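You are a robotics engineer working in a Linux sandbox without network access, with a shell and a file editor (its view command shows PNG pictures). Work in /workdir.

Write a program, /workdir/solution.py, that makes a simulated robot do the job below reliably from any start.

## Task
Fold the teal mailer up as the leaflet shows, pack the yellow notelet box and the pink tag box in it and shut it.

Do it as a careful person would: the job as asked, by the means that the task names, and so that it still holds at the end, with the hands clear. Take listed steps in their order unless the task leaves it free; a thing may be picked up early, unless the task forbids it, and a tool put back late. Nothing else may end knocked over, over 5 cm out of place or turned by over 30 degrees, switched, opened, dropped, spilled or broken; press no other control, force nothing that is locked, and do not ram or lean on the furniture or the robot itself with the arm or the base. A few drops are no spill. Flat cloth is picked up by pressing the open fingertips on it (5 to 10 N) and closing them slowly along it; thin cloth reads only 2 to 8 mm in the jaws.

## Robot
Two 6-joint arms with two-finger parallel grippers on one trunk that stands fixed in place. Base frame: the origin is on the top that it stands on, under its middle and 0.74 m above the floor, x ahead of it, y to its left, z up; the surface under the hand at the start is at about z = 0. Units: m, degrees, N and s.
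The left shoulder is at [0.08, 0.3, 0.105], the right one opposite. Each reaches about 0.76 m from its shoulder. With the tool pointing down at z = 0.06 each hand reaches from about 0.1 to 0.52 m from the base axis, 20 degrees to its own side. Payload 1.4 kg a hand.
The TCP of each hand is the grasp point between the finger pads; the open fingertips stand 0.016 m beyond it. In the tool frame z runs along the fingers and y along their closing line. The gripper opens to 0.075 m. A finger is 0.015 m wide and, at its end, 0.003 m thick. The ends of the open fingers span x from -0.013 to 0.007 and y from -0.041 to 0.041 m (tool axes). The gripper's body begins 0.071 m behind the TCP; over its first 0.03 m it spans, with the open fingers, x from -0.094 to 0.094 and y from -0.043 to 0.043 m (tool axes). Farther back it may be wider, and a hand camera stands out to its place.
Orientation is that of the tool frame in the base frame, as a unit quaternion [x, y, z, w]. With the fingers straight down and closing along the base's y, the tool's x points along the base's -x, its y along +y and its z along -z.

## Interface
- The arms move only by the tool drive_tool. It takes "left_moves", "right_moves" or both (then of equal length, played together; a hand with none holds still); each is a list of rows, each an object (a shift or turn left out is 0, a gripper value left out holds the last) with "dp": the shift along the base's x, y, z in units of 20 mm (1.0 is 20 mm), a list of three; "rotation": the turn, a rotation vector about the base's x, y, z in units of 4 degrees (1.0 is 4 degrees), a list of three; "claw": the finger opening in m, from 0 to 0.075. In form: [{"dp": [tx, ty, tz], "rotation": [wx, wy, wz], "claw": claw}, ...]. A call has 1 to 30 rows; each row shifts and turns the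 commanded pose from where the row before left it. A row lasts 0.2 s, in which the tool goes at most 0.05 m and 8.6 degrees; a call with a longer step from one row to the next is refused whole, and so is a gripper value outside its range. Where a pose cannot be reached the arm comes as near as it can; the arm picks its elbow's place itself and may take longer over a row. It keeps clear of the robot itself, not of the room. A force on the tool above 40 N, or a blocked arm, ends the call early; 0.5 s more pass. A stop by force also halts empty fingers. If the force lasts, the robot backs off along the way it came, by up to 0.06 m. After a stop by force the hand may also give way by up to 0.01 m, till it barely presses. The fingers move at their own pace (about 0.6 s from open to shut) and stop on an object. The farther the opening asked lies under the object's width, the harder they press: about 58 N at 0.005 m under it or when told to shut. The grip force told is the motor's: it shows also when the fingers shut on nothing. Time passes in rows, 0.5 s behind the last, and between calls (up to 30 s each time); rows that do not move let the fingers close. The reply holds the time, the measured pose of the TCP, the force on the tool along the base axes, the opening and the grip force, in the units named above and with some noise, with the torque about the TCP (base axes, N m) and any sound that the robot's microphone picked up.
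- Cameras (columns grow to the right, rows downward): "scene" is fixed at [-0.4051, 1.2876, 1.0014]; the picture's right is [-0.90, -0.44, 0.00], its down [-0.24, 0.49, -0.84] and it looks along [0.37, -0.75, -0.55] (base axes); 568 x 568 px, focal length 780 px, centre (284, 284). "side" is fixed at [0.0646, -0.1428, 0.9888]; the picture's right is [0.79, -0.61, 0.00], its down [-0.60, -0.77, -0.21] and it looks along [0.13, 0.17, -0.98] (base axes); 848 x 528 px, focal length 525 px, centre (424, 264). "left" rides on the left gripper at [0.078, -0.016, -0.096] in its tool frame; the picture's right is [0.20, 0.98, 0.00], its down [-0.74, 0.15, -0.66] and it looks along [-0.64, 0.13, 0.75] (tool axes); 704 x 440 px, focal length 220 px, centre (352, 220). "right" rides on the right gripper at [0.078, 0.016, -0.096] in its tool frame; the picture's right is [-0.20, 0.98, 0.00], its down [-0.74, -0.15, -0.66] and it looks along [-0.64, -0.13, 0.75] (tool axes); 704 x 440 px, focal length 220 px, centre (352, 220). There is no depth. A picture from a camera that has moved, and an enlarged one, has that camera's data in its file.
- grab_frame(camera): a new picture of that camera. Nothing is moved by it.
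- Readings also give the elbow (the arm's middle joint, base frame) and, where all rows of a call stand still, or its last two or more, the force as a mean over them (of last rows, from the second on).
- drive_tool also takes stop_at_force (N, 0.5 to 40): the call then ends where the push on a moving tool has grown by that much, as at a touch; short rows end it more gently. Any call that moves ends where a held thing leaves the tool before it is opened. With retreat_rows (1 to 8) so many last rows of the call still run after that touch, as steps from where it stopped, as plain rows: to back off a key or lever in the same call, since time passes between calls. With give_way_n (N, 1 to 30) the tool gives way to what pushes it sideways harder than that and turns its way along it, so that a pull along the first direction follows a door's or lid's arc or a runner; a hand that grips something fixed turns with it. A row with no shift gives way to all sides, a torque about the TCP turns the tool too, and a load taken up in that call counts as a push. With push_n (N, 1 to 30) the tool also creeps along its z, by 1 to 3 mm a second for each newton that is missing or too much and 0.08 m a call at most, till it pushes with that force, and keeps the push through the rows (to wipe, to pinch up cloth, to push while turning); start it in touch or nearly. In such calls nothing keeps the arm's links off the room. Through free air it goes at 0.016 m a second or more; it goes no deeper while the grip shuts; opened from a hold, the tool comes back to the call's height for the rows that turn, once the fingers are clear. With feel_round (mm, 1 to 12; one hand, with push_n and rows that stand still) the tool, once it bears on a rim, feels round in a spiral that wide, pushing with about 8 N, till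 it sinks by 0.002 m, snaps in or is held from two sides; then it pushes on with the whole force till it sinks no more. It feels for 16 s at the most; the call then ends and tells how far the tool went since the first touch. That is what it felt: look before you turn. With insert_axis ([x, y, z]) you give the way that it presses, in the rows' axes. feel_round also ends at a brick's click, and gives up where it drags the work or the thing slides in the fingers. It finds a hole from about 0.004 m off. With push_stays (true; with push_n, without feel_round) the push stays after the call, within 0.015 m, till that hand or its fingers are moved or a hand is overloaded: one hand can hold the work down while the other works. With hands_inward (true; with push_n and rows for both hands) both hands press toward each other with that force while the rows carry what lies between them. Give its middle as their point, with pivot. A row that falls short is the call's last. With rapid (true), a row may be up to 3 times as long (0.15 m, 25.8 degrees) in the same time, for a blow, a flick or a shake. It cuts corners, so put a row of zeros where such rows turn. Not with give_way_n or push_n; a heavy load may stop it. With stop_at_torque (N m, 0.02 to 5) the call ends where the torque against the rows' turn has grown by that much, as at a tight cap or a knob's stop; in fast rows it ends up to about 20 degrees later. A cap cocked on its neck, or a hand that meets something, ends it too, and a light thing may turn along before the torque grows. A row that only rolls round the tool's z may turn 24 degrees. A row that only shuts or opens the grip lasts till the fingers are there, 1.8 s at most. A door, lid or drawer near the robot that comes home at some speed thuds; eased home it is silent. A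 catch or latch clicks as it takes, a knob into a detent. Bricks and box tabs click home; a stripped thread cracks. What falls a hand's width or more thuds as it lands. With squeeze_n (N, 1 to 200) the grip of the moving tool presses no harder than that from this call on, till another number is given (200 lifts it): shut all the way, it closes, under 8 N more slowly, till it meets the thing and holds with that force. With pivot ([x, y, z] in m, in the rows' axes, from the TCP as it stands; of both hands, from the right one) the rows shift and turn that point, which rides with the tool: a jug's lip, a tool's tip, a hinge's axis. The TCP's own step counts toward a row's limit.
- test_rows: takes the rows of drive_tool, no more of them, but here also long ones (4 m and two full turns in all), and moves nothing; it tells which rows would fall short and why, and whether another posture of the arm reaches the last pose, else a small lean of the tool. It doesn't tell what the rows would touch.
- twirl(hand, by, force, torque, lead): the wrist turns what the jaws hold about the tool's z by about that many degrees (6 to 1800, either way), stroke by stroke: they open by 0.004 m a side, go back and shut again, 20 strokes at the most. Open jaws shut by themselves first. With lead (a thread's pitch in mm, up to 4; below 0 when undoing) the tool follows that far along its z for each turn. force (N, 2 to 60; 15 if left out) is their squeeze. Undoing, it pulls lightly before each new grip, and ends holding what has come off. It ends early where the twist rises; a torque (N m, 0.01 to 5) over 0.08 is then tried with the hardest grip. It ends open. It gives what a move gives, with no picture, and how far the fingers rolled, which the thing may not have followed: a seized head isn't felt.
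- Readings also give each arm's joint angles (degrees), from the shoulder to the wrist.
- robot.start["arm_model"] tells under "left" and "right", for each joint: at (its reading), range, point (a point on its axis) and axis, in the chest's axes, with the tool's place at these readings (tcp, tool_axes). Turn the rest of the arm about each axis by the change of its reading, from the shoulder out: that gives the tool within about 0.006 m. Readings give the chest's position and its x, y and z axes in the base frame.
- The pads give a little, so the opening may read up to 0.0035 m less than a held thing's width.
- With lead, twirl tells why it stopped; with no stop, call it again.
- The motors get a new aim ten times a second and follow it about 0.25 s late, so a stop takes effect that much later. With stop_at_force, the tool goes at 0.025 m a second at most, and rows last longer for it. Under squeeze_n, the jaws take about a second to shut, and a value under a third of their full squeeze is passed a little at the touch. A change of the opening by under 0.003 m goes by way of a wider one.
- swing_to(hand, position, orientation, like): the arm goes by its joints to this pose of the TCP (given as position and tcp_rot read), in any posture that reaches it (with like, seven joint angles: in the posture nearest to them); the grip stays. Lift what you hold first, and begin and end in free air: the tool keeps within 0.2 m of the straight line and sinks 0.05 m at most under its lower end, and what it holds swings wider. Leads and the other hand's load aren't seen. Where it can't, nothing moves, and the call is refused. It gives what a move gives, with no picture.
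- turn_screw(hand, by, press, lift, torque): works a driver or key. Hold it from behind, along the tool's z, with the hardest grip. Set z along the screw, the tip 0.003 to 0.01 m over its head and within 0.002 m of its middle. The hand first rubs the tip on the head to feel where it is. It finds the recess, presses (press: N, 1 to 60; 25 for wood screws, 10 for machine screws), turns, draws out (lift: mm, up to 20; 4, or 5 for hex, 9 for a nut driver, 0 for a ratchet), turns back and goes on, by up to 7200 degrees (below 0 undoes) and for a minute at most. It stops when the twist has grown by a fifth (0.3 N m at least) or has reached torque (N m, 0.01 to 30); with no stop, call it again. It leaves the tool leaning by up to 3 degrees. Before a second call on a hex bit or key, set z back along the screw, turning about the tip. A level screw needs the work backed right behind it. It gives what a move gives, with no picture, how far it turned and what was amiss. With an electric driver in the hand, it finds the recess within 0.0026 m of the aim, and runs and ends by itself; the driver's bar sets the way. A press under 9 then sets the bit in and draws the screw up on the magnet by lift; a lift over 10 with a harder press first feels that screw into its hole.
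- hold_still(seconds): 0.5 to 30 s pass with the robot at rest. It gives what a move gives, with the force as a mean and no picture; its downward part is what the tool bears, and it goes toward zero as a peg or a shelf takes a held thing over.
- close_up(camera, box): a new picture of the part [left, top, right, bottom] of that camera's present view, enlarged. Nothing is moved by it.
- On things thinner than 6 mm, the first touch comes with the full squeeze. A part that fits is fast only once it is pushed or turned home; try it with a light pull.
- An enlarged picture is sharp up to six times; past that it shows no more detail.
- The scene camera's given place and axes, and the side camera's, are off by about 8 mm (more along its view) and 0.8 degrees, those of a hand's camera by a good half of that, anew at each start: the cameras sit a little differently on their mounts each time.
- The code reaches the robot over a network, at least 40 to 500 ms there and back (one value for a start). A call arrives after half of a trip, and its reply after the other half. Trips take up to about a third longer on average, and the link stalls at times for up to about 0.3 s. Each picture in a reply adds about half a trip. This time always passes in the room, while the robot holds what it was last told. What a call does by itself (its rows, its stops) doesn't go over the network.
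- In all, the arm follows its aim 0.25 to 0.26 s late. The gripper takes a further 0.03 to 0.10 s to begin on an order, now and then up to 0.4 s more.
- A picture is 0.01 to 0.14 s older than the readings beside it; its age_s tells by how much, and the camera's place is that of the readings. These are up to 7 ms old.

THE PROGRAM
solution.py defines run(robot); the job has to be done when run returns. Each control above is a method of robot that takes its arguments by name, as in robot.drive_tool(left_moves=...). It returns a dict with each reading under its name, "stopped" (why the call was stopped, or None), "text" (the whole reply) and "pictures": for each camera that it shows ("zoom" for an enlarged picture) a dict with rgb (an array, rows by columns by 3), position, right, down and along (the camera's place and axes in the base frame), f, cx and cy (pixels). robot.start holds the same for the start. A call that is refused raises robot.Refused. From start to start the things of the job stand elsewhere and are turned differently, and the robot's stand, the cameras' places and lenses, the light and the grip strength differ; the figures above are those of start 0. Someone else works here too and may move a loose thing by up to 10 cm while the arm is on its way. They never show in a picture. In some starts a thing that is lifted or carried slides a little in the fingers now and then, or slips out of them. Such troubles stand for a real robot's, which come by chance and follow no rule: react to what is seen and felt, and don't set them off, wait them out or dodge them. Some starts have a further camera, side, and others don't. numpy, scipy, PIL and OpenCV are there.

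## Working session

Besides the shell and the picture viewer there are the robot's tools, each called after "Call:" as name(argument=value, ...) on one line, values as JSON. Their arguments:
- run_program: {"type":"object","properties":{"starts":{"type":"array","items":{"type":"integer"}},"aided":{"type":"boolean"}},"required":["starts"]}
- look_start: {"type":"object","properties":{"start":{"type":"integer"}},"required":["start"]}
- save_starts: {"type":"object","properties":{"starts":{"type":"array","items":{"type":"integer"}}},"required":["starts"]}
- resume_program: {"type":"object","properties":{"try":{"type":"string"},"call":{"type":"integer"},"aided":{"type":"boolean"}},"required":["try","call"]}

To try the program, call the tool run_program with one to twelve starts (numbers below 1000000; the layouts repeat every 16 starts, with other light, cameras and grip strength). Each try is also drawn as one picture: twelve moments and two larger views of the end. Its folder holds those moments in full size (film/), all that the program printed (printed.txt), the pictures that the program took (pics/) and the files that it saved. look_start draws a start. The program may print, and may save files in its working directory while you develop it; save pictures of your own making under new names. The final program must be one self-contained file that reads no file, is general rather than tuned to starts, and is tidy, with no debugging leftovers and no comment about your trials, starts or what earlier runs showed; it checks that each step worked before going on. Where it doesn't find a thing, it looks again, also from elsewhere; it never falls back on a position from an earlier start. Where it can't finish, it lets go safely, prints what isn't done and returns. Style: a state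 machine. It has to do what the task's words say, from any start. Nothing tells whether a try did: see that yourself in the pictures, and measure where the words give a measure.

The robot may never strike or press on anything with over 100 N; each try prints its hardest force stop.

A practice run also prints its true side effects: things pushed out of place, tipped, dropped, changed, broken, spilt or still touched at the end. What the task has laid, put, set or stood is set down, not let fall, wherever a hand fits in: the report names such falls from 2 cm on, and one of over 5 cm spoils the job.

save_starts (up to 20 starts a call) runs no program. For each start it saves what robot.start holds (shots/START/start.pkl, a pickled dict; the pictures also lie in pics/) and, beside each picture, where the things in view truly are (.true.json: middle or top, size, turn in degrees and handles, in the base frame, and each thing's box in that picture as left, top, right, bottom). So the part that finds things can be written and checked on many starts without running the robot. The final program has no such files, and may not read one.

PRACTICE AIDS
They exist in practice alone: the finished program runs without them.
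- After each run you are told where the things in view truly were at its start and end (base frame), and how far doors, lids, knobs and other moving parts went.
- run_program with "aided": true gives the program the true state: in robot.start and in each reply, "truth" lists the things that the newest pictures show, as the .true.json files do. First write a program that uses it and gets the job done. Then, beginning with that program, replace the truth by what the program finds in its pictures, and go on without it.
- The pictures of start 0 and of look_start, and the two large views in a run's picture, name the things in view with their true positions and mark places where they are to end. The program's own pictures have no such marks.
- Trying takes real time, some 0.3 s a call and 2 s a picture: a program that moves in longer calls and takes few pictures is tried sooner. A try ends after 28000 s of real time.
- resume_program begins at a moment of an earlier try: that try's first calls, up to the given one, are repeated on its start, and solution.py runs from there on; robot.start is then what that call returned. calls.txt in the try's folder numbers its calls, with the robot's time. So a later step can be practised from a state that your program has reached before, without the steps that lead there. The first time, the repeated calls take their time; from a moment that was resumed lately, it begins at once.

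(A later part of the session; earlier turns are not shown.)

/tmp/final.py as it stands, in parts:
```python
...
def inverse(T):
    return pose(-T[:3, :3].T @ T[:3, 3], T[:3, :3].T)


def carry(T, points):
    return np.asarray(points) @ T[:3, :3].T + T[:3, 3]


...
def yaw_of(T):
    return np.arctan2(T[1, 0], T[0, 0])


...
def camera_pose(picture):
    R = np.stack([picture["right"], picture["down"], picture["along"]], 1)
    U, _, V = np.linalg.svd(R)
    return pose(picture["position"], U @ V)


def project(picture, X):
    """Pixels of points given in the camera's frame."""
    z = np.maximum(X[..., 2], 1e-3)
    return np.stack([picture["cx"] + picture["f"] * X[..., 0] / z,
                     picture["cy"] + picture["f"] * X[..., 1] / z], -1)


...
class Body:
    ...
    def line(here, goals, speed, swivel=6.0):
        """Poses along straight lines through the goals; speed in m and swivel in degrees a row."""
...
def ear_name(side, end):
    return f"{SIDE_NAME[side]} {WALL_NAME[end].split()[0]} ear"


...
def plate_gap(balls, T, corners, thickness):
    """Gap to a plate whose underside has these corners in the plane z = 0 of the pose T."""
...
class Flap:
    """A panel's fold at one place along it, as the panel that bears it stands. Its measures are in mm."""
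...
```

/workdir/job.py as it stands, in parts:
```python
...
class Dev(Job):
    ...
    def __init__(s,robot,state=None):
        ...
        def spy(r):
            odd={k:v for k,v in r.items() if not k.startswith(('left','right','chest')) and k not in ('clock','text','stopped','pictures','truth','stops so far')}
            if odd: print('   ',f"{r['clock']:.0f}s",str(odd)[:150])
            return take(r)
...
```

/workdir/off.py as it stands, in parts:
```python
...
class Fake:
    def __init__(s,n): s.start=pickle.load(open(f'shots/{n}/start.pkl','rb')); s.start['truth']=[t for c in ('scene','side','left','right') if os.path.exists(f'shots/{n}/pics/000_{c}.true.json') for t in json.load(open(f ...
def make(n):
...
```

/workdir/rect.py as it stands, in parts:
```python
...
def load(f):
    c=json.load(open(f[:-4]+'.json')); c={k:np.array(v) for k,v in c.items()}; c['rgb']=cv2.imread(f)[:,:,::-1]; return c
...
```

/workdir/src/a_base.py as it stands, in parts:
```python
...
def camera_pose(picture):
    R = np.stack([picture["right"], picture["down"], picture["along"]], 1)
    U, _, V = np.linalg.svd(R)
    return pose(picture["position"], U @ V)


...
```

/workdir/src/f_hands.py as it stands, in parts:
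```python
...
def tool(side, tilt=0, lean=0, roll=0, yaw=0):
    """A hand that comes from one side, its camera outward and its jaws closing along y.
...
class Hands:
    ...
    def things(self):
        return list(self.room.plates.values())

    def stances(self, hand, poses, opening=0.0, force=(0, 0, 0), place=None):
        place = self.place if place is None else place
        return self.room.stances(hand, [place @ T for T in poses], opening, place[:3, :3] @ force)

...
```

Call:
run_program(starts=[39,36,33,35], aided=true)

```text
start 39: the program ran to its end; ended at 1029 s after 410 calls; force stops 3, the hardest at 42 N; side effects: none; picture: runs/072_start39/film.png
truly, at the start (base frame, m): teal mailer middle [0.21, -0.158, 0.002], turned 51.0 degrees; yellow notelet box middle [0.205, -0.48, 0.009], turned -110.0 degrees; teal mailer inside top [0.207, -0.156, 0.003], turned 51.0 degrees; pink tag box middle [0.006, 0.134, 0.009], turned -24.0 degrees; teal mailer front wall middle [0.276, -0.212, 0.002], turned to 0.0 degrees (shut 90.0, open 0.0); teal mailer right front ear middle [0.344, -0.126, 0.002], turned to -0.0 degrees (shut 90.0, open 0.0); teal mailer left front ear middle [0.206, -0.296, 0.002], turned to -0.0 degrees (shut 90.0, open 0.0); teal mailer right outer wall middle [0.283, -0.067, 0.002], turned to -0.0 degrees (shut 90.0, open 0.0); teal mailer left outer wall middle [0.136, -0.25, 0.002], turned to -0.0 degrees (shut 90.0, open 0.0); teal mailer right wall top middle [0.304, -0.042, 0.002], turned to 0.0 degrees (shut 90.0, open 0.0); teal mailer left wall top middle [0.116, -0.275, 0.002], turned to 0.0 degrees (shut 90.0, open 0.0); teal mailer right inner wall middle [0.324, -0.017, 0.002], turned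 to 0.0 degrees (shut 90.0, open 0.0); teal mailer left inner wall middle [0.096, -0.3, 0.002], turned to 0.0 degrees (shut 90.0, open 0.0); teal mailer back wall middle [0.143, -0.104, 0.002], turned to -0.0 degrees (shut 90.0, open 0.0); teal mailer right back ear middle [0.213, -0.02, 0.002], turned to 0.0 degrees (shut 90.0, open 0.0); teal mailer left back ear middle [0.075, -0.191, 0.002], turned to 0.0 degrees (shut 90.0, open 0.0)
truly, at the end (base frame, m): teal mailer middle [0.226, 0.015, 0.002], turned -93.0 degrees; yellow notelet box middle [0.205, -0.48, 0.009], turned -110.0 degrees; teal mailer inside top [0.23, 0.015, 0.003], turned -93.0 degrees; pink tag box middle [0.257, 0.34, 0.009], turned -179.0 degrees; teal mailer left inner wall middle [0.236, 0.197, 0.002], turned to 0.0 degrees (shut 90.0, open 0.0); teal mailer left wall top middle [0.234, 0.165, 0.002], turned to 0.0 degrees (shut 90.0, open 0.0); teal mailer right inner wall middle [0.217, -0.166, 0.002], turned to -0.1 degrees (shut 90.0, open 0.0); teal mailer left outer wall middle [0.233, 0.133, 0.002], turned to 0.1 degrees (shut 90.0, open 0.0); teal mailer left front ear middle [0.163, 0.128, 0.027], turned to -11.0 degrees (shut 90.0, open 0.0); teal mailer left back ear middle [0.294, 0.095, 0.038], turned to 93.3 degrees (shut 90.0, open 0.0); teal mailer right wall top middle [0.218, -0.134, 0.002], turned to -0.0 degrees (shut 90.0, open 0.0); teal mailer left lid wing middle [0.379, 0.106, 0.07], turned to 0.2 degrees (shut 90.0, open 0.0); teal mailer right lid wing middle [0.368, -0.091, 0.07], turned to 0.1 degrees (shut 90.0, open 0.0); teal mailer right outer wall middle [0.22, -0.102, 0.002], turned to 0.1 degrees (shut 90.0, open 0.0); teal mailer right back ear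 middle [0.285, -0.071, 0.038], turned to 94.4 degrees (shut 90.0, open 0.0); teal mailer right front ear middle [0.181, -0.065, 0.035], turned to 94.3 degrees (shut 90.0, open 0.0)
truly, parts that move: teal mailer front wall turns from 90 (shut) to 0 (open) degrees: 0 at the start, -0.8 to 147.5 on the way, 73.3 at the end; teal mailer right front ear turns from 90 (shut) to 0 (open) degrees: -0 at the start, -30.3 to 164.4 on the way, 94.3 at the end; teal mailer left front ear turns from 90 (shut) to 0 (open) degrees: -0 at the start, -30.3 to 0.8 on the way, -11 at the end; teal mailer right outer wall turns from 90 (shut) to 0 (open) degrees: -0 at the start, -0.4 to 4.5 on the way, 0.1 at the end; teal mailer left outer wall turns from 90 (shut) to 0 (open) degrees: -0 at the start, -0 to 5.9 on the way, 0.1 at the end; teal mailer right wall top turns from 90 (shut) to 0 (open) degrees: 0 at the start, 0 to 0.1 on the way, -0 at the end; teal mailer left wall top turns from 90 (shut) to 0 (open) degrees: 0 at the start, 0 to 0.1 on the way, 0 at the end; teal mailer right inner wall turns from 90 (shut) to 0 (open) degrees: 0 at the start, -0.1 to 0 on the way, -0.1 at the end
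survey clear bring bring bring bring bring settle first_ear walls walls front_wall front_ear front_ear front_ear front_ear front_ear front_ear front_ear | missing ['the front wall is not folded', 'the back wall is not folded', 'the left front ear is not folded', 'the left outer wall is not folded', 'the right outer wall is not folded', 'the yellow notelet box is not packed', 'the pink tag box is not packed', 'the lid is not shut']

start 36: the program ran to its end; ended at 436 s after 154 calls; force stops 0; side effects: none; picture: runs/072_start36/film.png
truly, at the start (base frame, m): teal mailer middle [0.16, -0.071, 0.002], turned 89.0 degrees; yellow notelet box middle [0.015, -0.45, 0.009], turned 138.0 degrees; teal mailer inside top [0.156, -0.071, 0.003], turned 89.0 degrees; pink tag box middle [0.126, 0.421, 0.009], turned -177.0 degrees; teal mailer left front ear middle [0.242, -0.183, 0.002], turned to -0.0 degrees (shut 90.0, open 0.0); teal mailer left inner wall middle [0.156, -0.253, 0.002], turned to 0.0 degrees (shut 90.0, open 0.0); teal mailer left wall top middle [0.157, -0.221, 0.002], turned to 0.0 degrees (shut 90.0, open 0.0); teal mailer left outer wall middle [0.157, -0.189, 0.002], turned to -0.0 degrees (shut 90.0, open 0.0); teal mailer front wall middle [0.245, -0.073, 0.002], turned to 0.0 degrees (shut 90.0, open 0.0); teal mailer left back ear middle [0.073, -0.179, 0.002], turned to 0.0 degrees (shut 90.0, open 0.0); teal mailer right front ear middle [0.246, 0.037, 0.002], turned to -0.0 degrees (shut 90.0, open 0.0); teal mailer right inner wall middle [0.164, 0.11, 0.002], turned to 0.0 degrees (shut 90.0, open 0.0); teal mailer back wall middle [0.074, -0.07, 0.002], turned to -0.0 degrees (shut 90.0, open 0.0);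 teal mailer right wall top middle [0.163, 0.078, 0.002], turned to 0.0 degrees (shut 90.0, open 0.0); teal mailer right outer wall middle [0.162, 0.046, 0.002], turned to -0.0 degrees (shut 90.0, open 0.0); teal mailer left lid wing middle [-0.013, -0.166, 0.002], turned to 0.0 degrees (shut 90.0, open 0.0)
truly, at the end (base frame, m): teal mailer middle [0.121, -0.047, 0.002], turned -8.0 degrees; yellow notelet box middle [0.015, -0.45, 0.009], turned 138.0 degrees; teal mailer inside top [0.122, -0.043, 0.003], turned -8.0 degrees; pink tag box middle [0.126, 0.421, 0.009], turned -177.0 degrees; teal mailer tuck flap middle [0.156, 0.2, 0.002], turned to 0.0 degrees (shut 90.0, open 0.0); teal mailer right front ear middle [0.218, -0.146, 0.002], turned to 0.1 degrees (shut 90.0, open 0.0); teal mailer right lid wing middle [0.242, 0.107, 0.002], turned to 0.1 degrees (shut 90.0, open 0.0); teal mailer lid middle [0.145, 0.12, 0.002], turned to 0.0 degrees (shut 90.0, open 0.0); teal mailer front wall middle [0.109, -0.132, 0.002], turned to -0.0 degrees (shut 90.0, open 0.0); teal mailer right wall top middle [0.269, -0.069, 0.002], turned to -0.1 degrees (shut 90.0, open 0.0); teal mailer right inner wall middle [0.301, -0.073, 0.002], turned to 0.3 degrees (shut 90.0, open 0.0); teal mailer right outer wall middle [0.237, -0.064, 0.002], turned to 0.1 degrees (shut 90.0, open 0.0); teal mailer left lid wing middle [0.048, 0.135, 0.002], turned to 0.0 degrees (shut 90.0, open 0.0); teal mailer right back ear middle [0.242, 0.02, 0.002], turned to 0.3 degrees (shut 90.0, open 0.0); teal mailer back wall middle [0.133, 0.037, 0.002], turned to -0.0 degrees (shut 90.0, open 0.0); teal mailer left front ear middle [0.0, -0.115, 0.002], turned to 0.1 degrees (shut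 90.0, open 0.0)
truly, parts that move: teal mailer left front ear turns from 90 (shut) to 0 (open) degrees: -0 at the start, -0 to 0.1 on the way, 0.1 at the end; teal mailer left inner wall turns from 90 (shut) to 0 (open) degrees: 0 at the start, 0 to 0 on the way, 0 at the end; teal mailer left wall top turns from 90 (shut) to 0 (open) degrees: 0 at the start, 0 to 0 on the way, -0 at the end; teal mailer left outer wall turns from 90 (shut) to 0 (open) degrees: -0 at the start, -0 to -0 on the way, 0 at the end; teal mailer front wall turns from 90 (shut) to 0 (open) degrees: 0 at the start, 0 to 0 on the way, -0 at the end; teal mailer left back ear turns from 90 (shut) to 0 (open) degrees: 0 at the start, 0 to 0.1 on the way, 0.1 at the end; teal mailer right front ear turns from 90 (shut) to 0 (open) degrees: -0 at the start, -0 to 0.1 on the way, 0.1 at the end; teal mailer right inner wall turns from 90 (shut) to 0 (open) degrees: 0 at the start, 0 to 0.3 on the way, 0.3 at the end
survey clear bring bring bring bring bring bring bring bring bring bring bring bring bring bring bring | missing ['the front wall is not folded', 'the back wall is not folded', 'the left front ear is not folded', 'the left back ear is not folded', 'the left outer wall is not folded', 'the right front ear is not folded', 'the right back ear is not folded', 'the right outer wall is not folded', 'the yellow notelet box is not packed', 'the pink tag box is not packed', 'the lid is not shut']

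start 33: the program ran to its end; ended at 1122 s after 442 calls; force stops 0; side effects: none; picture: runs/072_start33/film.png
truly, at the start (base frame, m): teal mailer middle [0.165, 0.098, 0.002], turned -58.0 degrees; yellow notelet box middle [0.267, 0.351, 0.009], turned 154.0 degrees; teal mailer inside top [0.168, 0.1, 0.003], turned -58.0 degrees; pink tag box middle [0.207, -0.182, 0.009], turned -28.0 degrees; teal mailer tuck flap middle [0.376, 0.231, 0.002], turned to -0.0 degrees (shut 90.0, open 0.0); teal mailer lid middle [0.308, 0.188, 0.002], turned to -0.0 degrees (shut 90.0, open 0.0); teal mailer left lid wing middle [0.257, 0.272, 0.002], turned to 0.0 degrees (shut 90.0, open 0.0); teal mailer right lid wing middle [0.361, 0.105, 0.002], turned to 0.0 degrees (shut 90.0, open 0.0); teal mailer back wall middle [0.237, 0.144, 0.002], turned to -0.0 degrees (shut 90.0, open 0.0); teal mailer left back ear middle [0.178, 0.236, 0.002], turned to 0.0 degrees (shut 90.0, open 0.0); mailer leaflet middle [0.549, 0.079, 0.133], turned -92.0 degrees; teal mailer right back ear middle [0.294, 0.05, 0.002], turned to 0.0 degrees (shut 90.0, open 0.0); teal mailer right inner wall middle [0.261, -0.056, 0.002], turned to 0.0 degrees (shut 90.0, open 0.0); teal mailer right wall top middle [0.244, -0.029, 0.002], turned to 0.0 degrees (shut 90.0, open 0.0); teal mailer left outer wall middle [0.102, 0.198, 0.002], turned to -0.0 degrees (shut 90.0, open 0.0); teal mailer left wall top middle [0.085, 0.225, 0.002], turned to 0.0 degrees (shut 90.0, open 0.0)
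truly, at the end (base frame, m): teal mailer middle [0.252, -0.002, 0.002], turned -81.0 degrees; yellow notelet box middle [0.25, -0.005, 0.012], turned 98.0 degrees; pink tag box middle [0.249, 0.001, 0.029], turned 99.0 degrees; teal mailer left wall top middle [0.239, 0.082, 0.06], turned to 87.2 degrees (shut 90.0, open 0.0); teal mailer right wall top middle [0.264, -0.086, 0.06], turned to 87.4 degrees (shut 90.0, open 0.0); teal mailer left back ear middle [0.27, 0.087, 0.03], turned to 89.5 degrees (shut 90.0, open 0.0); teal mailer left outer wall middle [0.238, 0.085, 0.031], turned to 89.5 degrees (shut 90.0, open 0.0); teal mailer left inner wall middle [0.239, 0.078, 0.031], turned to 92.1 degrees (shut 90.0, open 0.0); teal mailer right outer wall middle [0.265, -0.09, 0.031], turned to 89.5 degrees (shut 90.0, open 0.0); teal mailer right front ear middle [0.234, -0.091, 0.029], turned to 89.5 degrees (shut 90.0, open 0.0); teal mailer left lid wing middle [0.243, 0.069, 0.037], turned to 103.2 degrees (shut 90.0, open 0.0); teal mailer right inner wall middle [0.264, -0.083, 0.031], turned to 91.9 degrees (shut 90.0, open 0.0); teal mailer left front ear middle [0.208, 0.077, 0.029], turned to 89.5 degrees (shut 90.0, open 0.0); teal mailer right back ear middle [0.296, -0.081, 0.03], turned to 89.5 degrees (shut 90.0, open 0.0); teal mailer right lid wing middle [0.265, -0.073, 0.037], turned to 103.1 degrees (shut 90.0, open 0.0); teal mailer lid middle [0.254, -0.002, 0.057], turned to 93.0 degrees (shut 90.0, open 0.0)
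truly, parts that move: teal mailer tuck flap turns from 90 (shut) to 0 (open) degrees: -0 at the start, -0 to 110.3 on the way, 86.4 at the end; teal mailer lid turns from 90 (shut) to 0 (open) degrees: -0 at the start, -3 to 98.1 on the way, 93 at the end; teal mailer left lid wing turns from 90 (shut) to 0 (open) degrees: 0 at the start, -0.6 to 172 on the way, 103.2 at the end; teal mailer right lid wing turns from 90 (shut) to 0 (open) degrees: 0 at the start, 0 to 172 on the way, 103.1 at the end; teal mailer back wall turns from 90 (shut) to 0 (open) degrees: -0 at the start, -0 to 89.3 on the way, 89.3 at the end; teal mailer left back ear turns from 90 (shut) to 0 (open) degrees: 0 at the start, 0 to 172 on the way, 89.5 at the end; teal mailer right back ear turns from 90 (shut) to 0 (open) degrees: 0 at the start, 0 to 172 on the way, 89.5 at the end; teal mailer right inner wall turns from 90 (shut) to 0 (open) degrees: 0 at the start, 0 to 110.1 on the way, 91.9 at the end
survey clear bring bring settle first_ear walls front_wall front_ear front_ear side_wall side_wall fill fill shut finish | missing []

start 35: the program ran to its end; ended at 1326 s after 478 calls; force stops 0; side effects: none; picture: runs/072_start35/film.png
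truly, at the start (base frame, m): teal mailer middle [0.145, -0.08, 0.002], turned -109.0 degrees; yellow notelet box middle [0.193, 0.229, 0.009], turned 116.0 degrees; teal mailer inside top [0.149, -0.081, 0.003], turned -109.0 degrees; pink tag box middle [0.248, -0.449, 0.009], turned 63.0 degrees; teal mailer left inner wall middle [0.205, 0.092, 0.002], turned to 0.0 degrees (shut 90.0, open 0.0); teal mailer left wall top middle [0.194, 0.062, 0.002], turned to 0.0 degrees (shut 90.0, open 0.0); teal mailer left back ear middle [0.261, -0.004, 0.002], turned to 0.0 degrees (shut 90.0, open 0.0); teal mailer left outer wall middle [0.184, 0.031, 0.002], turned to -0.0 degrees (shut 90.0, open 0.0); teal mailer left lid wing middle [0.338, -0.043, 0.002], turned to 0.0 degrees (shut 90.0, open 0.0); mailer leaflet middle [0.546, -0.058, 0.133], turned -79.0 degrees; star ornament middle [0.113, -0.4, -0.19], turned -90.0 degrees; second type tray middle [0.205, -0.4, -0.202], turned -90.0 degrees; teal mailer left front ear middle [0.102, 0.052, 0.002], turned to -0.0 degrees (shut 90.0, open 0.0); teal mailer right inner wall middle [0.085, -0.251, 0.002], turned to 0.0 degrees (shut 90.0, open 0.0); teal mailer right lid wing middle [0.274, -0.229, 0.002], turned to 0.0 degrees (shut 90.0, open 0.0); teal mailer right back ear middle [0.189, -0.211, 0.002], turned to 0.0 degrees (shut 90.0, open 0.0)
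truly, at the end (base frame, m): teal mailer middle [0.271, -0.003, 0.002], turned -82.0 degrees; yellow notelet box middle [0.269, -0.008, 0.012], turned 98.0 degrees; teal mailer inside top [0.275, -0.003, 0.003], turned -82.0 degrees; pink tag box middle [0.269, -0.005, 0.029], turned -81.0 degrees; teal mailer left wall top middle [0.26, 0.081, 0.06], turned to 88.6 degrees (shut 90.0, open 0.0); teal mailer right wall top middle [0.283, -0.088, 0.06], turned to 86.8 degrees (shut 90.0, open 0.0); teal mailer left outer wall middle [0.259, 0.085, 0.031], turned to 89.5 degrees (shut 90.0, open 0.0); teal mailer left back ear middle [0.291, 0.086, 0.03], turned to 89.5 degrees (shut 90.0, open 0.0); teal mailer right outer wall middle [0.283, -0.091, 0.031], turned to 89.5 degrees (shut 90.0, open 0.0); teal mailer right front ear middle [0.252, -0.092, 0.029], turned to 89.5 degrees (shut 90.0, open 0.0); teal mailer left inner wall middle [0.26, 0.077, 0.031], turned to 90.7 degrees (shut 90.0, open 0.0); teal mailer right inner wall middle [0.282, -0.084, 0.031], turned to 92.4 degrees (shut 90.0, open 0.0); teal mailer left lid wing middle [0.264, 0.069, 0.037], turned to 103.2 degrees (shut 90.0, open 0.0); teal mailer left front ear middle [0.229, 0.077, 0.029], turned to 89.5 degrees (shut 90.0, open 0.0); teal mailer right lid wing middle [0.283, -0.074, 0.037], turned to 103.1 degrees (shut 90.0, open 0.0); teal mailer right back ear middle [0.315, -0.083, 0.03], turned to 89.5 degrees (shut 90.0, open 0.0)
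truly, parts that move: teal mailer left inner wall turns from 90 (shut) to 0 (open) degrees: 0 at the start, -0.1 to 104.2 on the way, 90.7 at the end; teal mailer left wall top turns from 90 (shut) to 0 (open) degrees: 0 at the start, -0.1 to 91.1 on the way, 88.6 at the end; teal mailer left back ear turns from 90 (shut) to 0 (open) degrees: 0 at the start, 0 to 172 on the way, 89.5 at the end; teal mailer left outer wall turns from 90 (shut) to 0 (open) degrees: -0 at the start, -0.2 to 90.4 on the way, 89.5 at the end; teal mailer left lid wing turns from 90 (shut) to 0 (open) degrees: 0 at the start, 0 to 172 on the way, 103.2 at the end; teal mailer left front ear turns from 90 (shut) to 0 (open) degrees: -0 at the start, -29.5 to 162.3 on the way, 89.5 at the end; teal mailer right inner wall turns from 90 (shut) to 0 (open) degrees: 0 at the start, 0 to 109.2 on the way, 92.4 at the end; teal mailer right lid wing turns from 90 (shut) to 0 (open) degrees: 0 at the start, -0.1 to 172 on the way, 103.1 at the end
survey clear bring bring bring settle first_ear walls front_wall front_ear front_ear side_wall side_wall fill fill shut finish | missing []
```

```bash
cd /workdir; cut -c1-210 runs/072_start39/log.txt | grep -v "^kept"
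```

```text
== survey
46s found |  B 0,0,-0
114s calibrated [10, 12] |  B -0,-0,-0
114s goal 0.180 table [[-0.39, -0.54], [0.39, 0.41]] ['leaflet', 'prop', 'yellow notelet box', 'pink tag box'] |  B -0,-0,-0
== clear
149s box seen True off [ -15.   49. -177.] |  B -0,-0,-0
161s box seen True off [-6.  9.  0.] |  B -0,-0,-0
161s left room 11 tilt 12 |  B -0,-0,-0
168s grasp 0.0447 |  B -0,-0,-0 t122,414,6
180s over 0.0443 |  B -0,-0,-0 t423,270,36
183s down |  B -0,-0,-0 t429,264,3
== bring
188s room [[97, 118], [0, -110]] 10 to [0.208, -0.047] -29 |  B -0,-0,-0
    208s {'stopped in row 18 (right hand)': 'the force on the tool passed its limit at 40 N (the readings are from after the stop); the commanded pose is now t
208s stopped in row 18 (right hand): the force on the tool passed its limit at 40 N (the readings are from after the stop); the commanded pose is now the measured one |  B 15,37,-7
stopped in row 18 (right hand): the force on the tool passed its limit at 40 N (the readings are from after the stop); the commanded pose is now the measured one
232s fit 507/525 [] |  B 15,37,-7
232s LOOK err  |  B -1,1,0
== bring
234s room [[143, 63], [0, -110]] 9 to [0.209, -0.048] -28 |  B -1,1,0
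257s shoved |  B 2,-4,-2 t148,53,-1
the left hand cannot reach
257s travel room -5 |  B 2,-4,-2 t148,53,-1
282s fit 585/613 [] |  B -0,-1,-1
282s LOOK err  |  B -1,-0,-0
== bring
284s room [[-143, 63], [143, -63]] 8 to [0.18, 0.0] -90 |  B -1,-0,-0
    303s {'stopped in row 29 (right hand)': 'the force on the tool passed its limit at 40 N (the readings are from after the stop); the commanded pose is now t
303s stopped in row 29 (right hand): the force on the tool passed its limit at 40 N (the readings are from after the stop); the commanded pose is now the measured one |  B -47,26,-49
stopped in row 29 (right hand): the force on the tool passed its limit at 40 N (the readings are from after the stop); the commanded pose is now the measured one
326s fit 112/702 [] |  B -48,25,-48
326s fit 677/685 [] |  B -48,25,-48
326s LOOK err  |  B -1,-1,0
== bring
329s room [[-143, -63], [143, 63]] 3 to [0.18, 0.0] -90 |  B -1,-1,0
349s left hand out of reach, approached as far as the arm can: row 1 (row 1: the arm would meet the robot's body; short by 0.031 m and 6.0 degrees) |  B -9,-13,-4
left hand out of reach, approached as far as the arm can: row 1 (row 1: the arm would meet the robot's body; short by 0.031 m and 6.0 degrees)
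377s fit 648/664 [] |  B -14,-16,-14
377s LOOK err  |  B 0,-2,-0
== bring
== settle
458s calibrated [11, 11] |  B 0,0,0
== first_ear
466s plan -1 90 room 20 |  B 0,0,0
479s seat 51.1 1.5 |  B 0,0,-0 t-106,78,5
486s lifted | lbe71 B 0,0,-0 t-72,80,55
500s over | lbe172 B 0,0,-0 t-48,82,9
526s fit 658/670 [-107, -15] | lbe96 B 0,0,0
526s LOOK err  |  B -0,0,0
== walls
530s travel room -16 |  B -0,0,0 t-295,103,170
536s grip 0.002 | lbe91 B -4,-1,-1 t-88,87,13
540s raised | bw39 B -2,-8,0 t-87,63,32
542s dragged |  B 1,-16,-0 t-85,59,31
556s over | bw26 B -12,-23,-2 t46,82,27
560s second ear |  B -12,-23,-2 t-94,59,27
576s tipped | fw60 bw31 B -13,-52,-1 tilt60 t-94,-37,132
602s down | fw18 bw80 B -1,-11,-5 t-82,45,32
636s fit 648/665 [-843, -8, -13, -900, -9, 82, -22] | fw26 bw41 B 3,1,0
636s LOOK err  |  B -1,0,-0
== walls
648s grip 0.0018 |  B -2,1,0 t-88,67,30
651s raised |  B 1,-1,-0 t-85,68,30
652s dragged |  B 2,2,-0 t-84,70,30
666s over | bw38 rbe172 B -14,-5,-2 tilt10 t48,78,21
670s second ear | rbe96 B -14,-5,-2 tilt10 t-95,69,28
694s fit 667/687 [-79, -11] |  B -14,-7,-2
694s LOOK err  |  B -1,1,-0
== front_wall
734s over | fw148 rfe-30 lfe-30 B -1,2,0 t61,-23,28
758s fit 617/646 [-5, -9] | fw88 rfe-14 lfe-14 B -1,2,0
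758s LOOK err  |  B -1,1,-0
== front_ear
781s over | fw82 rfe164 B -1,1,-0 t51,-39,14
811s fit 654/695 [-8, -8] | rfe94 B -1,1,-0
829s fit 1244/1347 [-18, -15] |  B -1,1,-0
829s LOOK err  |  B -1,1,-0
== front_ear
    843s {'the left upper arm leant on something, up to 28 N': '', 'stopped in row 10 (left hand)': 'the arm was blocked; the commanded pose is now the measure
843s stopped in row 10 (left hand): the arm was blocked; the commanded pose is now the measured one |  B -1,1,-0
front_ear: stopped in row 10 (left hand): the arm was blocked; the commanded pose is now the measured one
    845s {'the left upper arm leant on something, up to 47 N': '', 'hardest press of base, trunk or arm so far': '45 N', 'stopped in row 7 (left hand)': 'the a
845s stopped in row 7 (left hand): the arm was blocked (upper arm on something outside); the commanded pose is now the measured one |  B -1,1,-0
    847s {'hardest press of base, trunk or arm so far': '45 N'}
    849s {'hardest press of base, trunk or arm so far': '45 N'}
    853s {'hardest press of base, trunk or arm so far': '45 N'}
    856s {'hardest press of base, trunk or arm so far': '45 N'}
    860s {'hardest press of base, trunk or arm so far': '45 N'}
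    864s {'hardest press of base, trunk or arm so far': '45 N'}
    869s {'hardest press of base, trunk or arm so far': '45 N'}
    869s {'hardest press of base, trunk or arm so far': '45 N'}
869s fit 642/688 [] |  B -1,-3,-1
869s LOOK err  |  B -1,1,-0
== front_ear
    871s {'hardest press of base, trunk or arm so far': '45 N'}
    875s {'hardest press of base, trunk or arm so far': '45 N'}
    878s {'hardest press of base, trunk or arm so far': '45 N'}
878s travel room -1 |  B -1,1,-0 t-285,21,169
    881s {'the left upper arm leant on something, up to 22 N': '', 'hardest press of base, trunk or arm so far': '45 N', 'stopped in row 10 (left hand)': 'the 
881s stopped in row 10 (left hand): the arm was blocked; the commanded pose is now the measured one |  B -1,1,-0
front_ear: stopped in row 10 (left hand): the arm was blocked; the commanded pose is now the measured one
    883s {'the left upper arm leant on something, up to 20 N': '', 'hardest press of base, trunk or arm so far': '45 N', 'stopped in row 7 (left hand)': 'the a
883s stopped in row 7 (left hand): the arm was blocked; the commanded pose is now the measured one |  B -1,1,-0
    885s {'hardest press of base, trunk or arm so far': '45 N'}
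    887s {'hardest press of base, trunk or arm so far': '45 N'}
    890s {'hardest press of base, trunk or arm so far': '45 N'}
    894s {'hardest press of base, trunk or arm so far': '45 N'}
    898s {'hardest press of base, trunk or arm so far': '45 N'}
    902s {'hardest press of base, trunk or arm so far': '45 N'}
    906s {'hardest press of base, trunk or arm so far': '45 N'}
906s fit 647/690 [] |  B -1,-1,-1
906s LOOK err  |  B 0,1,-0
== front_ear
    908s {'hardest press of base, trunk or arm so far': '45 N'}
    912s {'hardest press of base, trunk or arm so far': '45 N'}
    915s {'hardest press of base, trunk or arm so far': '45 N'}
915s travel room -5 |  B 0,1,0 t-286,20,170
    917s {'the left upper arm leant on something, up to 5 N': '', 'hardest press of base, trunk or arm so far': '45 N'}
    919s {'the left upper arm leant on something, up to 42 N': '', 'hardest press of base, trunk or arm so far': '45 N', 'stopped in row 5 (left hand)': 'the a
919s stopped in row 5 (left hand): the arm was blocked (upper arm on something outside); the commanded pose is now the measured one | fw73 B 0,1,0
front_ear: stopped in row 5 (left hand): the arm was blocked (upper arm on something outside); the commanded pose is now the measured one
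    921s {'the left upper arm leant on something, up to 16 N': '', 'hardest press of base, trunk or arm so far': '45 N', 'stopped in row 7 (left hand)': 'the a
921s stopped in row 7 (left hand): the arm was blocked; the commanded pose is now the measured one |  B 0,1,0
    922s {'the left upper arm leant on something, up to 30 N': '', 'hardest press of base, trunk or arm so far': '45 N', 'stopped (left hand)': 'the arm was bl
    924s {'hardest press of base, trunk or arm so far': '45 N'}
    928s {'hardest press of base, trunk or arm so far': '45 N'}
928s travel room -12 |  B -1,-1,-0 t-122,-94,20
    929s {'hardest press of base, trunk or arm so far': '45 N', 'stopped in row 3 (left hand)': 'the force on the tool passed its limit at 42 N (the readings a
929s stopped in row 3 (left hand): the force on the tool passed its limit at 42 N (the readings are from after the stop); the commanded pose is now the measured one |  B -1,-1,-0
assess: stopped in row 3 (left hand): the force on the tool passed its limit at 42 N (the readings are from after the stop); the commanded pose is now the measured one
    932s {'hardest press of base, trunk or arm so far': '45 N'}
    934s {'hardest press of base, trunk or arm so far': '45 N'}
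    935s {'hardest press of base, trunk or arm so far': '45 N'}
    939s {'hardest press of base, trunk or arm so far': '45 N'}
    943s {'hardest press of base, trunk or arm so far': '45 N'}
    947s {'hardest press of base, trunk or arm so far': '45 N'}
    951s {'hardest press of base, trunk or arm so far': '45 N'}
951s fit 705/739 [32, -3] |  B -1,-1,-0
951s LOOK err  |  B -2,-0,0
== front_ear
    954s {'hardest press of base, trunk or arm so far': '45 N'}
    958s {'hardest press of base, trunk or arm so far': '45 N'}
    961s {'hardest press of base, trunk or arm so far': '45 N'}
961s travel room -5 |  B -2,-0,0 t-287,20,169
    964s {'the left upper arm leant on something, up to 25 N': '', 'hardest press of base, trunk or arm so far': '45 N', 'stopped in row 9 (left hand)': 'the a
964s stopped in row 9 (left hand): the arm was blocked; the commanded pose is now the measured one |  B -2,-0,0
front_ear: stopped in row 9 (left hand): the arm was blocked; the commanded pose is now the measured one
    966s {'the left upper arm leant on something, up to 39 N': '', 'hardest press of base, trunk or arm so far': '45 N', 'stopped in row 7 (left hand)': 'the a
966s stopped in row 7 (left hand): the arm was blocked; the commanded pose is now the measured one | fw78 B -2,-0,0
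    968s {'hardest press of base, trunk or arm so far': '45 N'}
    970s {'hardest press of base, trunk or arm so far': '45 N'}
    974s {'hardest press of base, trunk or arm so far': '45 N'}
    977s {'hardest press of base, trunk or arm so far': '45 N'}
    981s {'hardest press of base, trunk or arm so far': '45 N'}
    985s {'hardest press of base, trunk or arm so far': '45 N'}
    989s {'hardest press of base, trunk or arm so far': '45 N'}
989s fit 591/680 [] |  B -2,-3,-1
989s LOOK err  |  B -1,1,-0
== front_ear
    991s {'hardest press of base, trunk or arm so far': '45 N'}
    994s {'hardest press of base, trunk or arm so far': '45 N'}
    998s {'hardest press of base, trunk or arm so far': '45 N'}
998s travel room -7 |  B -1,1,-0 t-287,21,170
    1000s {'the left upper arm leant on something, up to 23 N': '', 'hardest press of base, trunk or arm so far': '45 N', 'stopped in row 9 (left hand)': 'the a
1000s stopped in row 9 (left hand): the arm was blocked; the commanded pose is now the measured one | fw74 B -1,1,-0
front_ear: stopped in row 9 (left hand): the arm was blocked; the commanded pose is now the measured one
    1002s {'the left upper arm leant on something, up to 28 N': '', 'hardest press of base, trunk or arm so far': '45 N', 'stopped in row 7 (left hand)': 'the a
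1002s stopped in row 7 (left hand): the arm was blocked; the commanded pose is now the measured one |  B -1,1,0
    1004s {'hardest press of base, trunk or arm so far': '45 N'}
    1007s {'hardest press of base, trunk or arm so far': '45 N'}
    1010s {'hardest press of base, trunk or arm so far': '45 N'}
    1014s {'hardest press of base, trunk or arm so far': '45 N'}
    1018s {'hardest press of base, trunk or arm so far': '45 N'}
    1018s {'hardest press of base, trunk or arm so far': '45 N'}
    1022s {'hardest press of base, trunk or arm so far': '45 N'}
    1027s {'hardest press of base, trunk or arm so far': '45 N'}
1027s fit 676/728 [] | lfe-11 B -1,-1,-0
1027s LOOK err rfe+4 |  B -2,-1,-0
== front_ear
    1029s {'hardest press of base, trunk or arm so far': '45 N'}
END ['the front wall is not folded', 'the back wall is not folded', 'the left front ear is not folded', 'the left outer wall is not folded', 'the right outer wall is not folded', 'the yellow notelet box is not 
```

```bash
cd /workdir; cut -c1-170 runs/072_start36/log.txt | grep -v "^kept\|^== bring" | head -40
```

```text
== survey
48s found |  B 0,0,-0
113s calibrated [8, 11] |  B 0,-0,0
113s goal 0.174 table [[-0.42, -0.51], [0.3, 0.46]] ['leaflet', 'prop', 'yellow notelet box', 'pink tag box'] |  B 0,-0,0
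== clear
138s room [[143, 63], [0, -110]] 10 to [0.156, -0.053] 8 |  B 0,-0,0
169s right hand out of reach, approached as far as the arm can: row 1 (row 1: the arm would meet the robot's body; short by 0.028 m and 5.0 degrees) |  B 13,12,-76
right hand out of reach, approached as far as the arm can: row 1 (row 1: the arm would meet the robot's body; short by 0.028 m and 5.0 degrees)
198s fit 135/549 [] |  B -1,31,-85
198s fit 115/488 [] |  B -1,31,-85
218s fit 283/1032 [] |  B -1,31,-85
218s fit 301/1107 [] |  B -1,31,-85
238s fit 346/1377 [] |  B -1,31,-85
238s fit 417/1504 [] |  B -1,31,-85
293s room [[97, 118], [0, -110]] 3 to [0.17, -0.061] -14 |  B 0,-0,-0
311s shoved |  B -30,1,15 t53,135,11
336s fit 510/535 [] |  B -29,2,15
336s LOOK err  |  B -2,-0,0
339s room [[143, 63], [0, -110]] 3 to [0.133, -0.052] -17 |  B -2,-0,0
359s shoved |  B -0,5,9 t137,81,13
387s fit 515/534 [] |  B -1,5,9
387s LOOK err  |  B -2,-0,-0
bring: the hands find no hold on the flat mailer
bring: the hands find no hold on the flat mailer
bring: the hands find no hold on the flat mailer
bring: the hands find no hold on the flat mailer
bring: the hands find no hold on the flat mailer
bring: the hands find no hold on the flat mailer
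bring: the hands find no hold on the flat mailer
bring: the hands find no hold on the flat mailer
bring: the hands find no hold on the flat mailer
bring: the hands find no hold on the flat mailer
bring: the hands find no hold on the flat mailer
END ['the front wall is not folded', 'the back wall is not folded', 'the left front ear is not folded', 'the left back ear is not folded', 'the left outer wall is not fol
```

View /workdir/runs/072_start39/film.png

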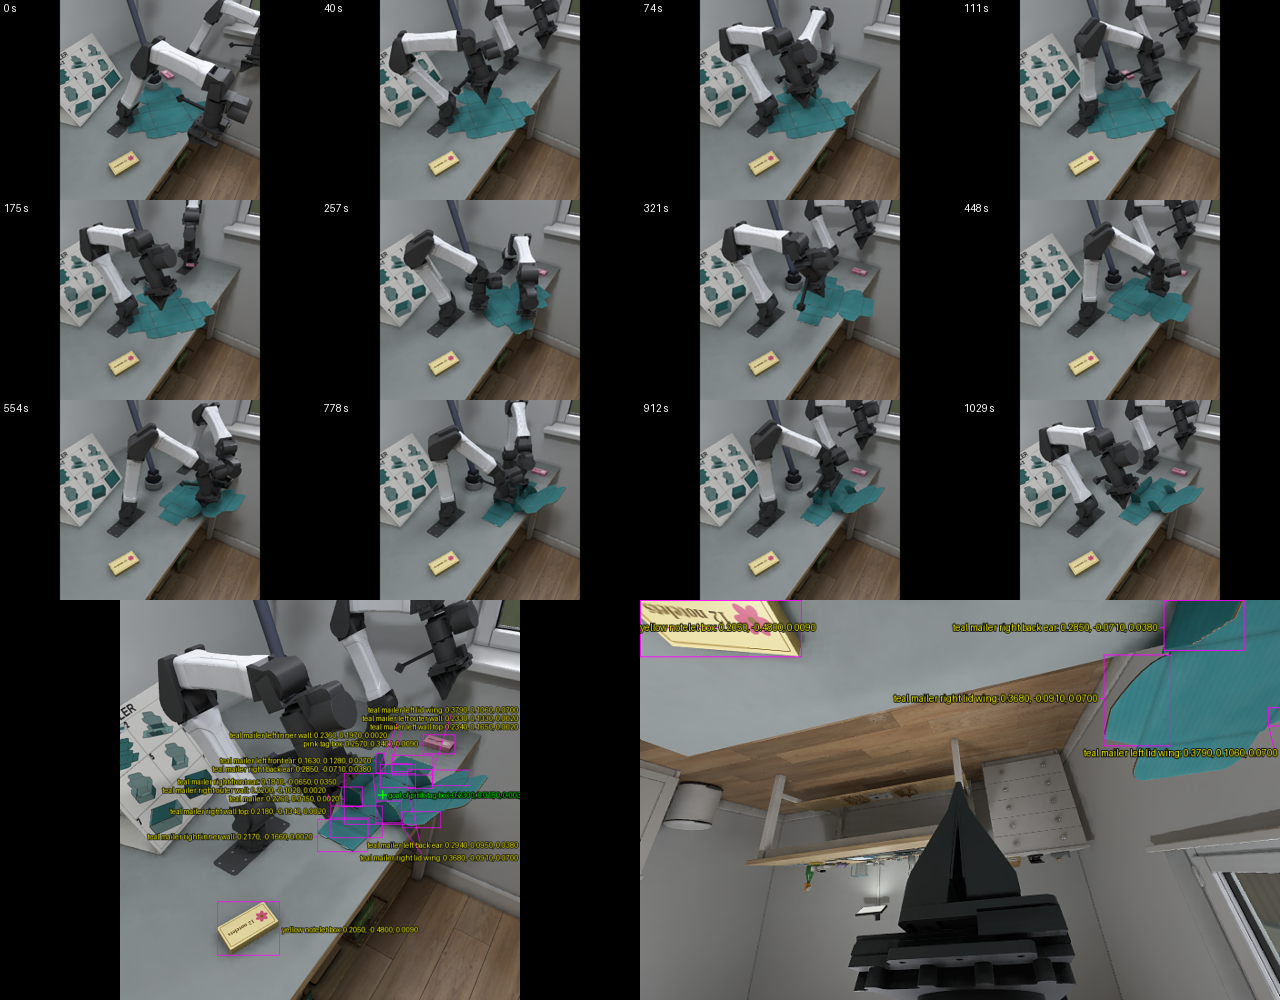

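```bash
cd /workdir; python - <<'E'
from job import *
import cv2
S=pickle.load(open('runs/072_start39/front_ear2.pkl','rb'))
for k,(T,c,t) in S['plates'].items(): print(k,np.round(carry(T,np.c_[c,np.zeros(len(c))])*1000).astype(int).tolist())
print(np.round(S['own']['place'][:2,3]*1000),np.degrees(yaw_of(S['own']['place'])))
j=Dev(type('F',(),{'start':{'truth':[],'clock':0}}),'072_start39/front_ear2.pkl'); side=-1
flap=Flap(ear_name(side,-1),-69,52,j.folds)
sweep = flap.sweep([(-50, 0.9, 0, -10), (-20, 0.75, 0, 0), (10, 0.75, 1, 10), (40, 0.75, 1, 40), (70, 0.75, 1, 70),(100, 0.75, 1, 100), (130, 0.75, 1, 130), (150, 0.75, 1, 150)],lambda a: tool(side, np.interp(a, (0, 60), (15, 28)), np.interp(a, (10, 130), (43, 0)), 85),1)
for s in j.stances('left',sweep[0]): print(np.round(np.degrees(s.q)),np.round(s.true[HAND+5,:3]*1000),[round(plate_gap(s.true,*p)*1000) for p in j.things()[:2]])
print(np.degrees(j.body.arms['left'].limits).T)
E
grep -i leaflet runs/069_start23/*.txt | head -3 | cut -c1-300; python - <<'E'
import json,glob
for n in (4,5,7,8,9,13,14,15):
    T={t['name']:t for f in glob.glob(f'/workdir/shots/{n}/pics/*.true.json') for t in json.load(open(f))['things']}
    print(n,[(k,t.get('centre'),t.get('yaw')) for k,t in T.items() if 'teal' not in k and 'box' not in k][:4])
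E
```

```text
leaflet [[-350, -88, 265], [-221, -487, 265], [-75, -440, 0], [-205, -40, 0]]
prop [[-298, -70, 169], [-168, -470, 169], [-261, -500, 0], [-390, -101, 0]]
yellow notelet box [[198, -431, 0], [164, -525, 0], [216, -544, 0], [250, -450, 0]]
pink tag box [[218, 317, 0], [302, 317, 0], [302, 363, 0], [218, 363, 0]]
[243.  13.] -91.41515503152351
[ 78. -44. 161.  34. 127.  60.] [ 24. 457. 301.] [301, 409]
[ 67. -47. 163.  28. 120.  48.] [-10. 457. 290.] [321, 429]
[ 45. -40. 159.  23.  94.  35.] [-47. 403. 314.] [347, 447]
[ 36. -26. 152.  23.  80.  31.] [-18. 353. 348.] [365, 458]
[ 35. -13. 143.  28.  74.  34.] [ 26. 322. 367.] [373, 459]
[ 36.  -4. 136.  33.  69.  37.] [ 62. 296. 374.] [377, 457]
[ 39.  -5. 137.  31.  70.  40.] [ 59. 299. 373.] [364, 445]
[[-148.  -88.    2.  -88.    2. -118.]
 [ 173.  118.  175.   88.  178.  118.]]
4 [('wood letter y', [0.075, 0.32, -0.19], 90.0), ('star ornament', [0.137, 0.25, -0.19], 90.0), ('wood letter h', [0.137, -0.31, -0.19], 90.0), ('wood letter i', [0.137, -0.24, -0.19], 90.0)]
5 []
7 []
8 []
9 []
13 [('star ornament', [0.187, 0.38, -0.19], 90.0)]
14 []
15 [('second type tray', [0.195, 0.3, -0.202], 90.0)]
```

```bash
cd /workdir; python - <<'E'
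import cv2,numpy as np,pickle,json
from job import *
ims=[]
for n in range(16):
    S=pickle.load(open(f'shots/{n}/start.pkl','rb')); p=S['pictures']['scene']; im=np.ascontiguousarray(p['rgb'][:,:,::-1]).copy(); C=inverse(camera_pose(p))
    for y in (-.6,-.5,.5,.6):
        P=project(p,carry(C,np.array([[-.2,y,0],[.3,y,0]]))); cv2.line(im,*[tuple(int(t) for t in q) for q in P],(0,0,255) if abs(y)<.55 else (255,0,0),1)
    im=cv2.resize(im,(380,380),interpolation=cv2.INTER_AREA); cv2.putText(im,str(n),(5,25),0,.9,(0,255,255),2); ims.append(im); print(n,np.round(np.array(p['position']),2),end='; ')
cv2.imwrite('v/a.png',np.vstack([np.hstack(ims[k:k+4]) for k in range(0,16,4)]))
E
```

```text
0 [-0.4  1.3  1. ]; 1 [-0.3 -0.5  0.7]; 2 [-0.  -0.3  0.9]; 3 [-0.1  0.4  0.9]; 4 [0.4 0.6 0.9]; 5 [ 0.5 -0.4  0.8]; 6 [-0.3  0.4  0.8]; 7 [ 0.6 -0.7  0.7]; 8 [ 0.4 -0.7  0.8]; 9 [0.5 0.3 0.9]; 10 [ 1.1 -0.4  0.7]; 11 [-0.5  0.6  1.6]; 12 [-0.2  0.5  0.7]; 13 [ 0.7 -0.4  0.7]; 14 [ 0.4 -0.5  0.9]; 15 [0.6 0.4 0.9]; 
```

View /workdir/v/a.png

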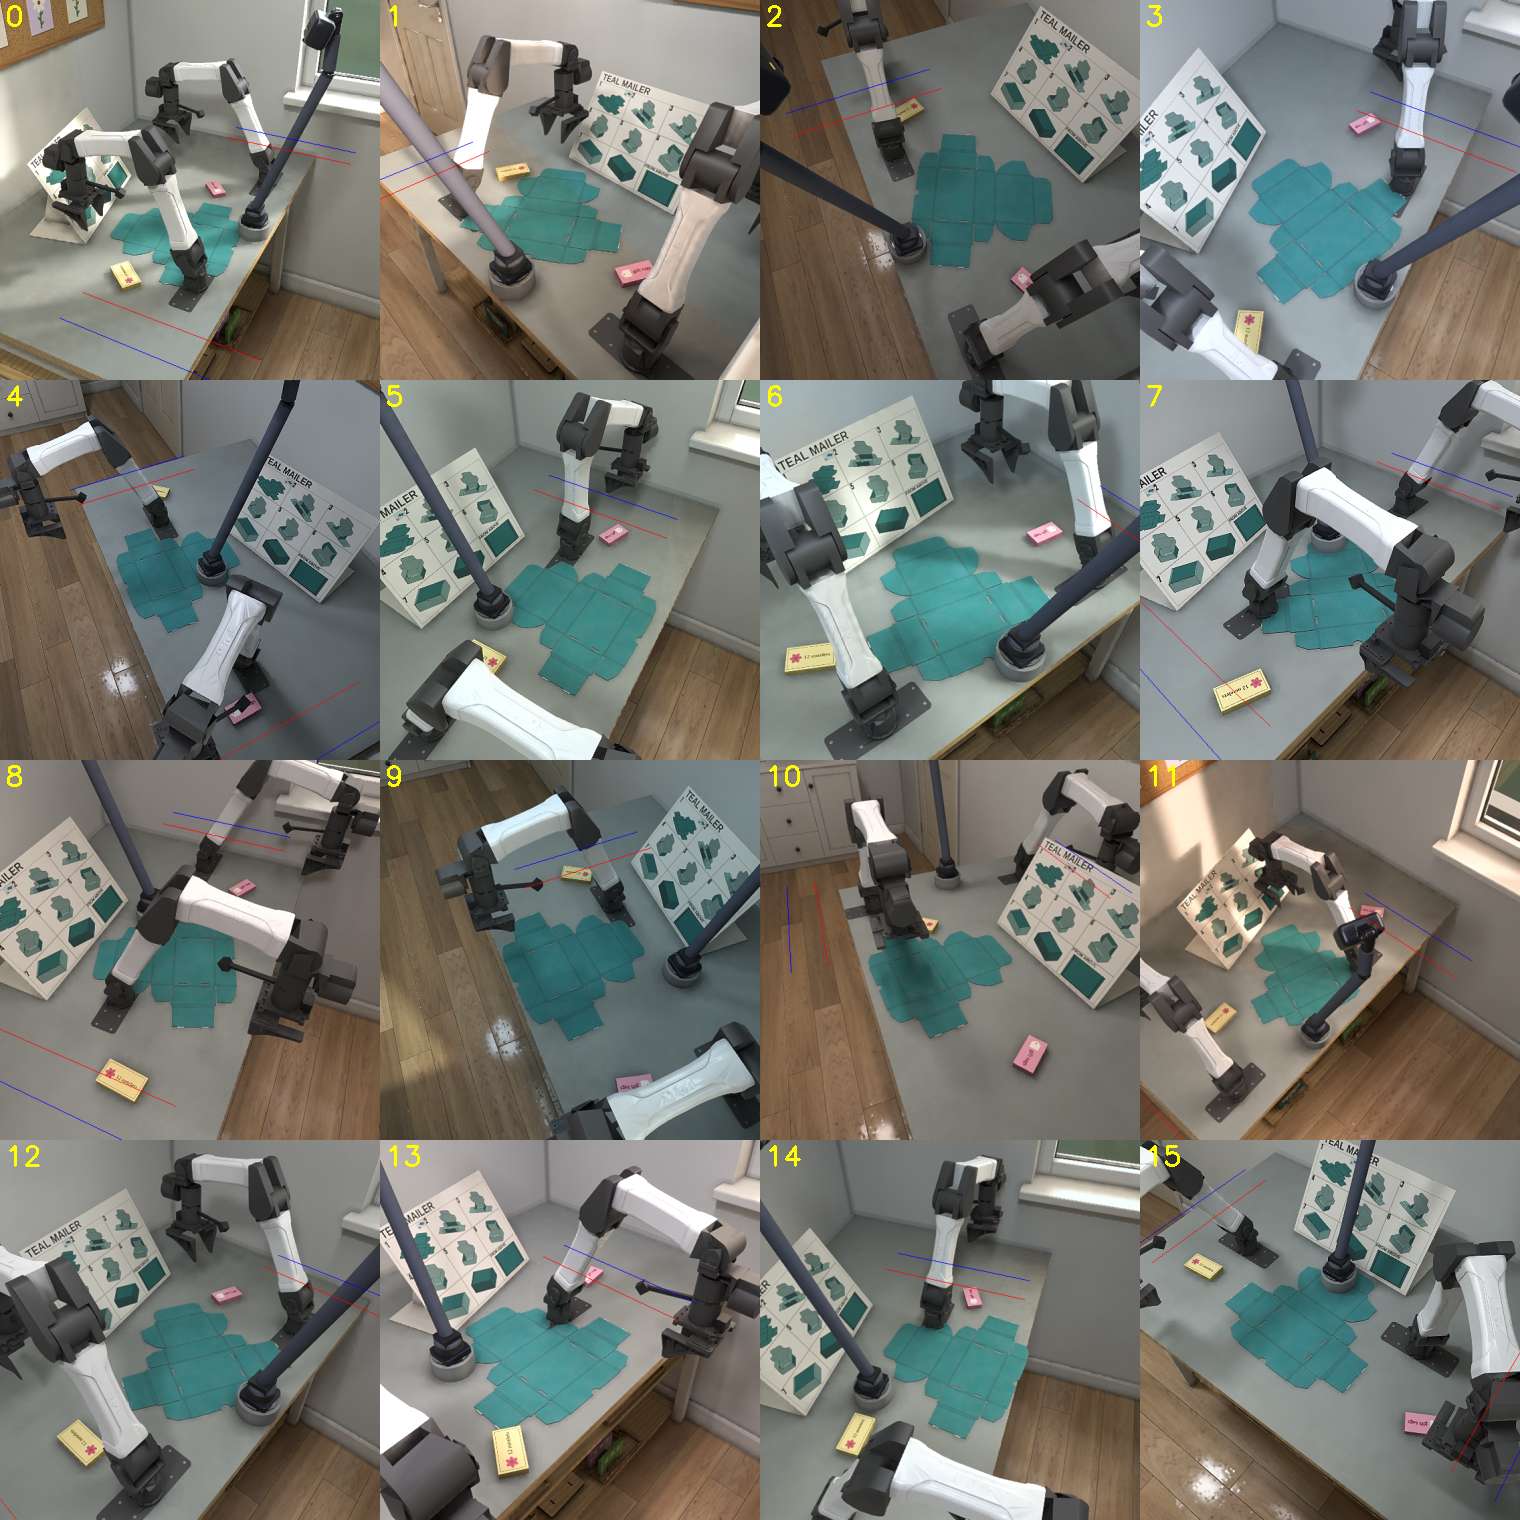

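```bash
cd /workdir; python - <<'E'
import cv2,numpy as np,pickle,json
from job import *
ims=[]
for n in (7,8,13,5,14,12):
    S=pickle.load(open(f'shots/{n}/start.pkl','rb')); p=S['pictures']['scene']; C=inverse(camera_pose(p))
    sg=-1 if n==12 else 1
    X,Y=np.meshgrid(np.arange(-.3,.6,.002),np.arange(.9,.2,-.002)*sg); P=project(p,carry(C,np.stack([X,Y,0*X],-1))).astype(np.float32)
    im=cv2.remap(np.ascontiguousarray(p['rgb'][:,:,::-1]),P[...,0],P[...,1],cv2.INTER_LINEAR); im=cv2.convertScaleAbs(im,alpha=1.8,beta=-70)
    for y in np.arange(.3,.9,.1): r=int((.9-y)/.002); cv2.line(im,(0,r),(25,r),(0,0,255),1); cv2.line(im,(425,r),(450,r),(0,0,255),1); cv2.putText(im,f'{y:.1f}',(28,r+4),0,.4,(0,0,255),1)
    cv2.putText(im,str(n),(200,25),0,.9,(0,255,255),2); ims.append(im)
cv2.imwrite('v/a.png',np.vstack([np.hstack(ims[k:k+3]) for k in (0,3)]))
E
```

```text
(no output)
```

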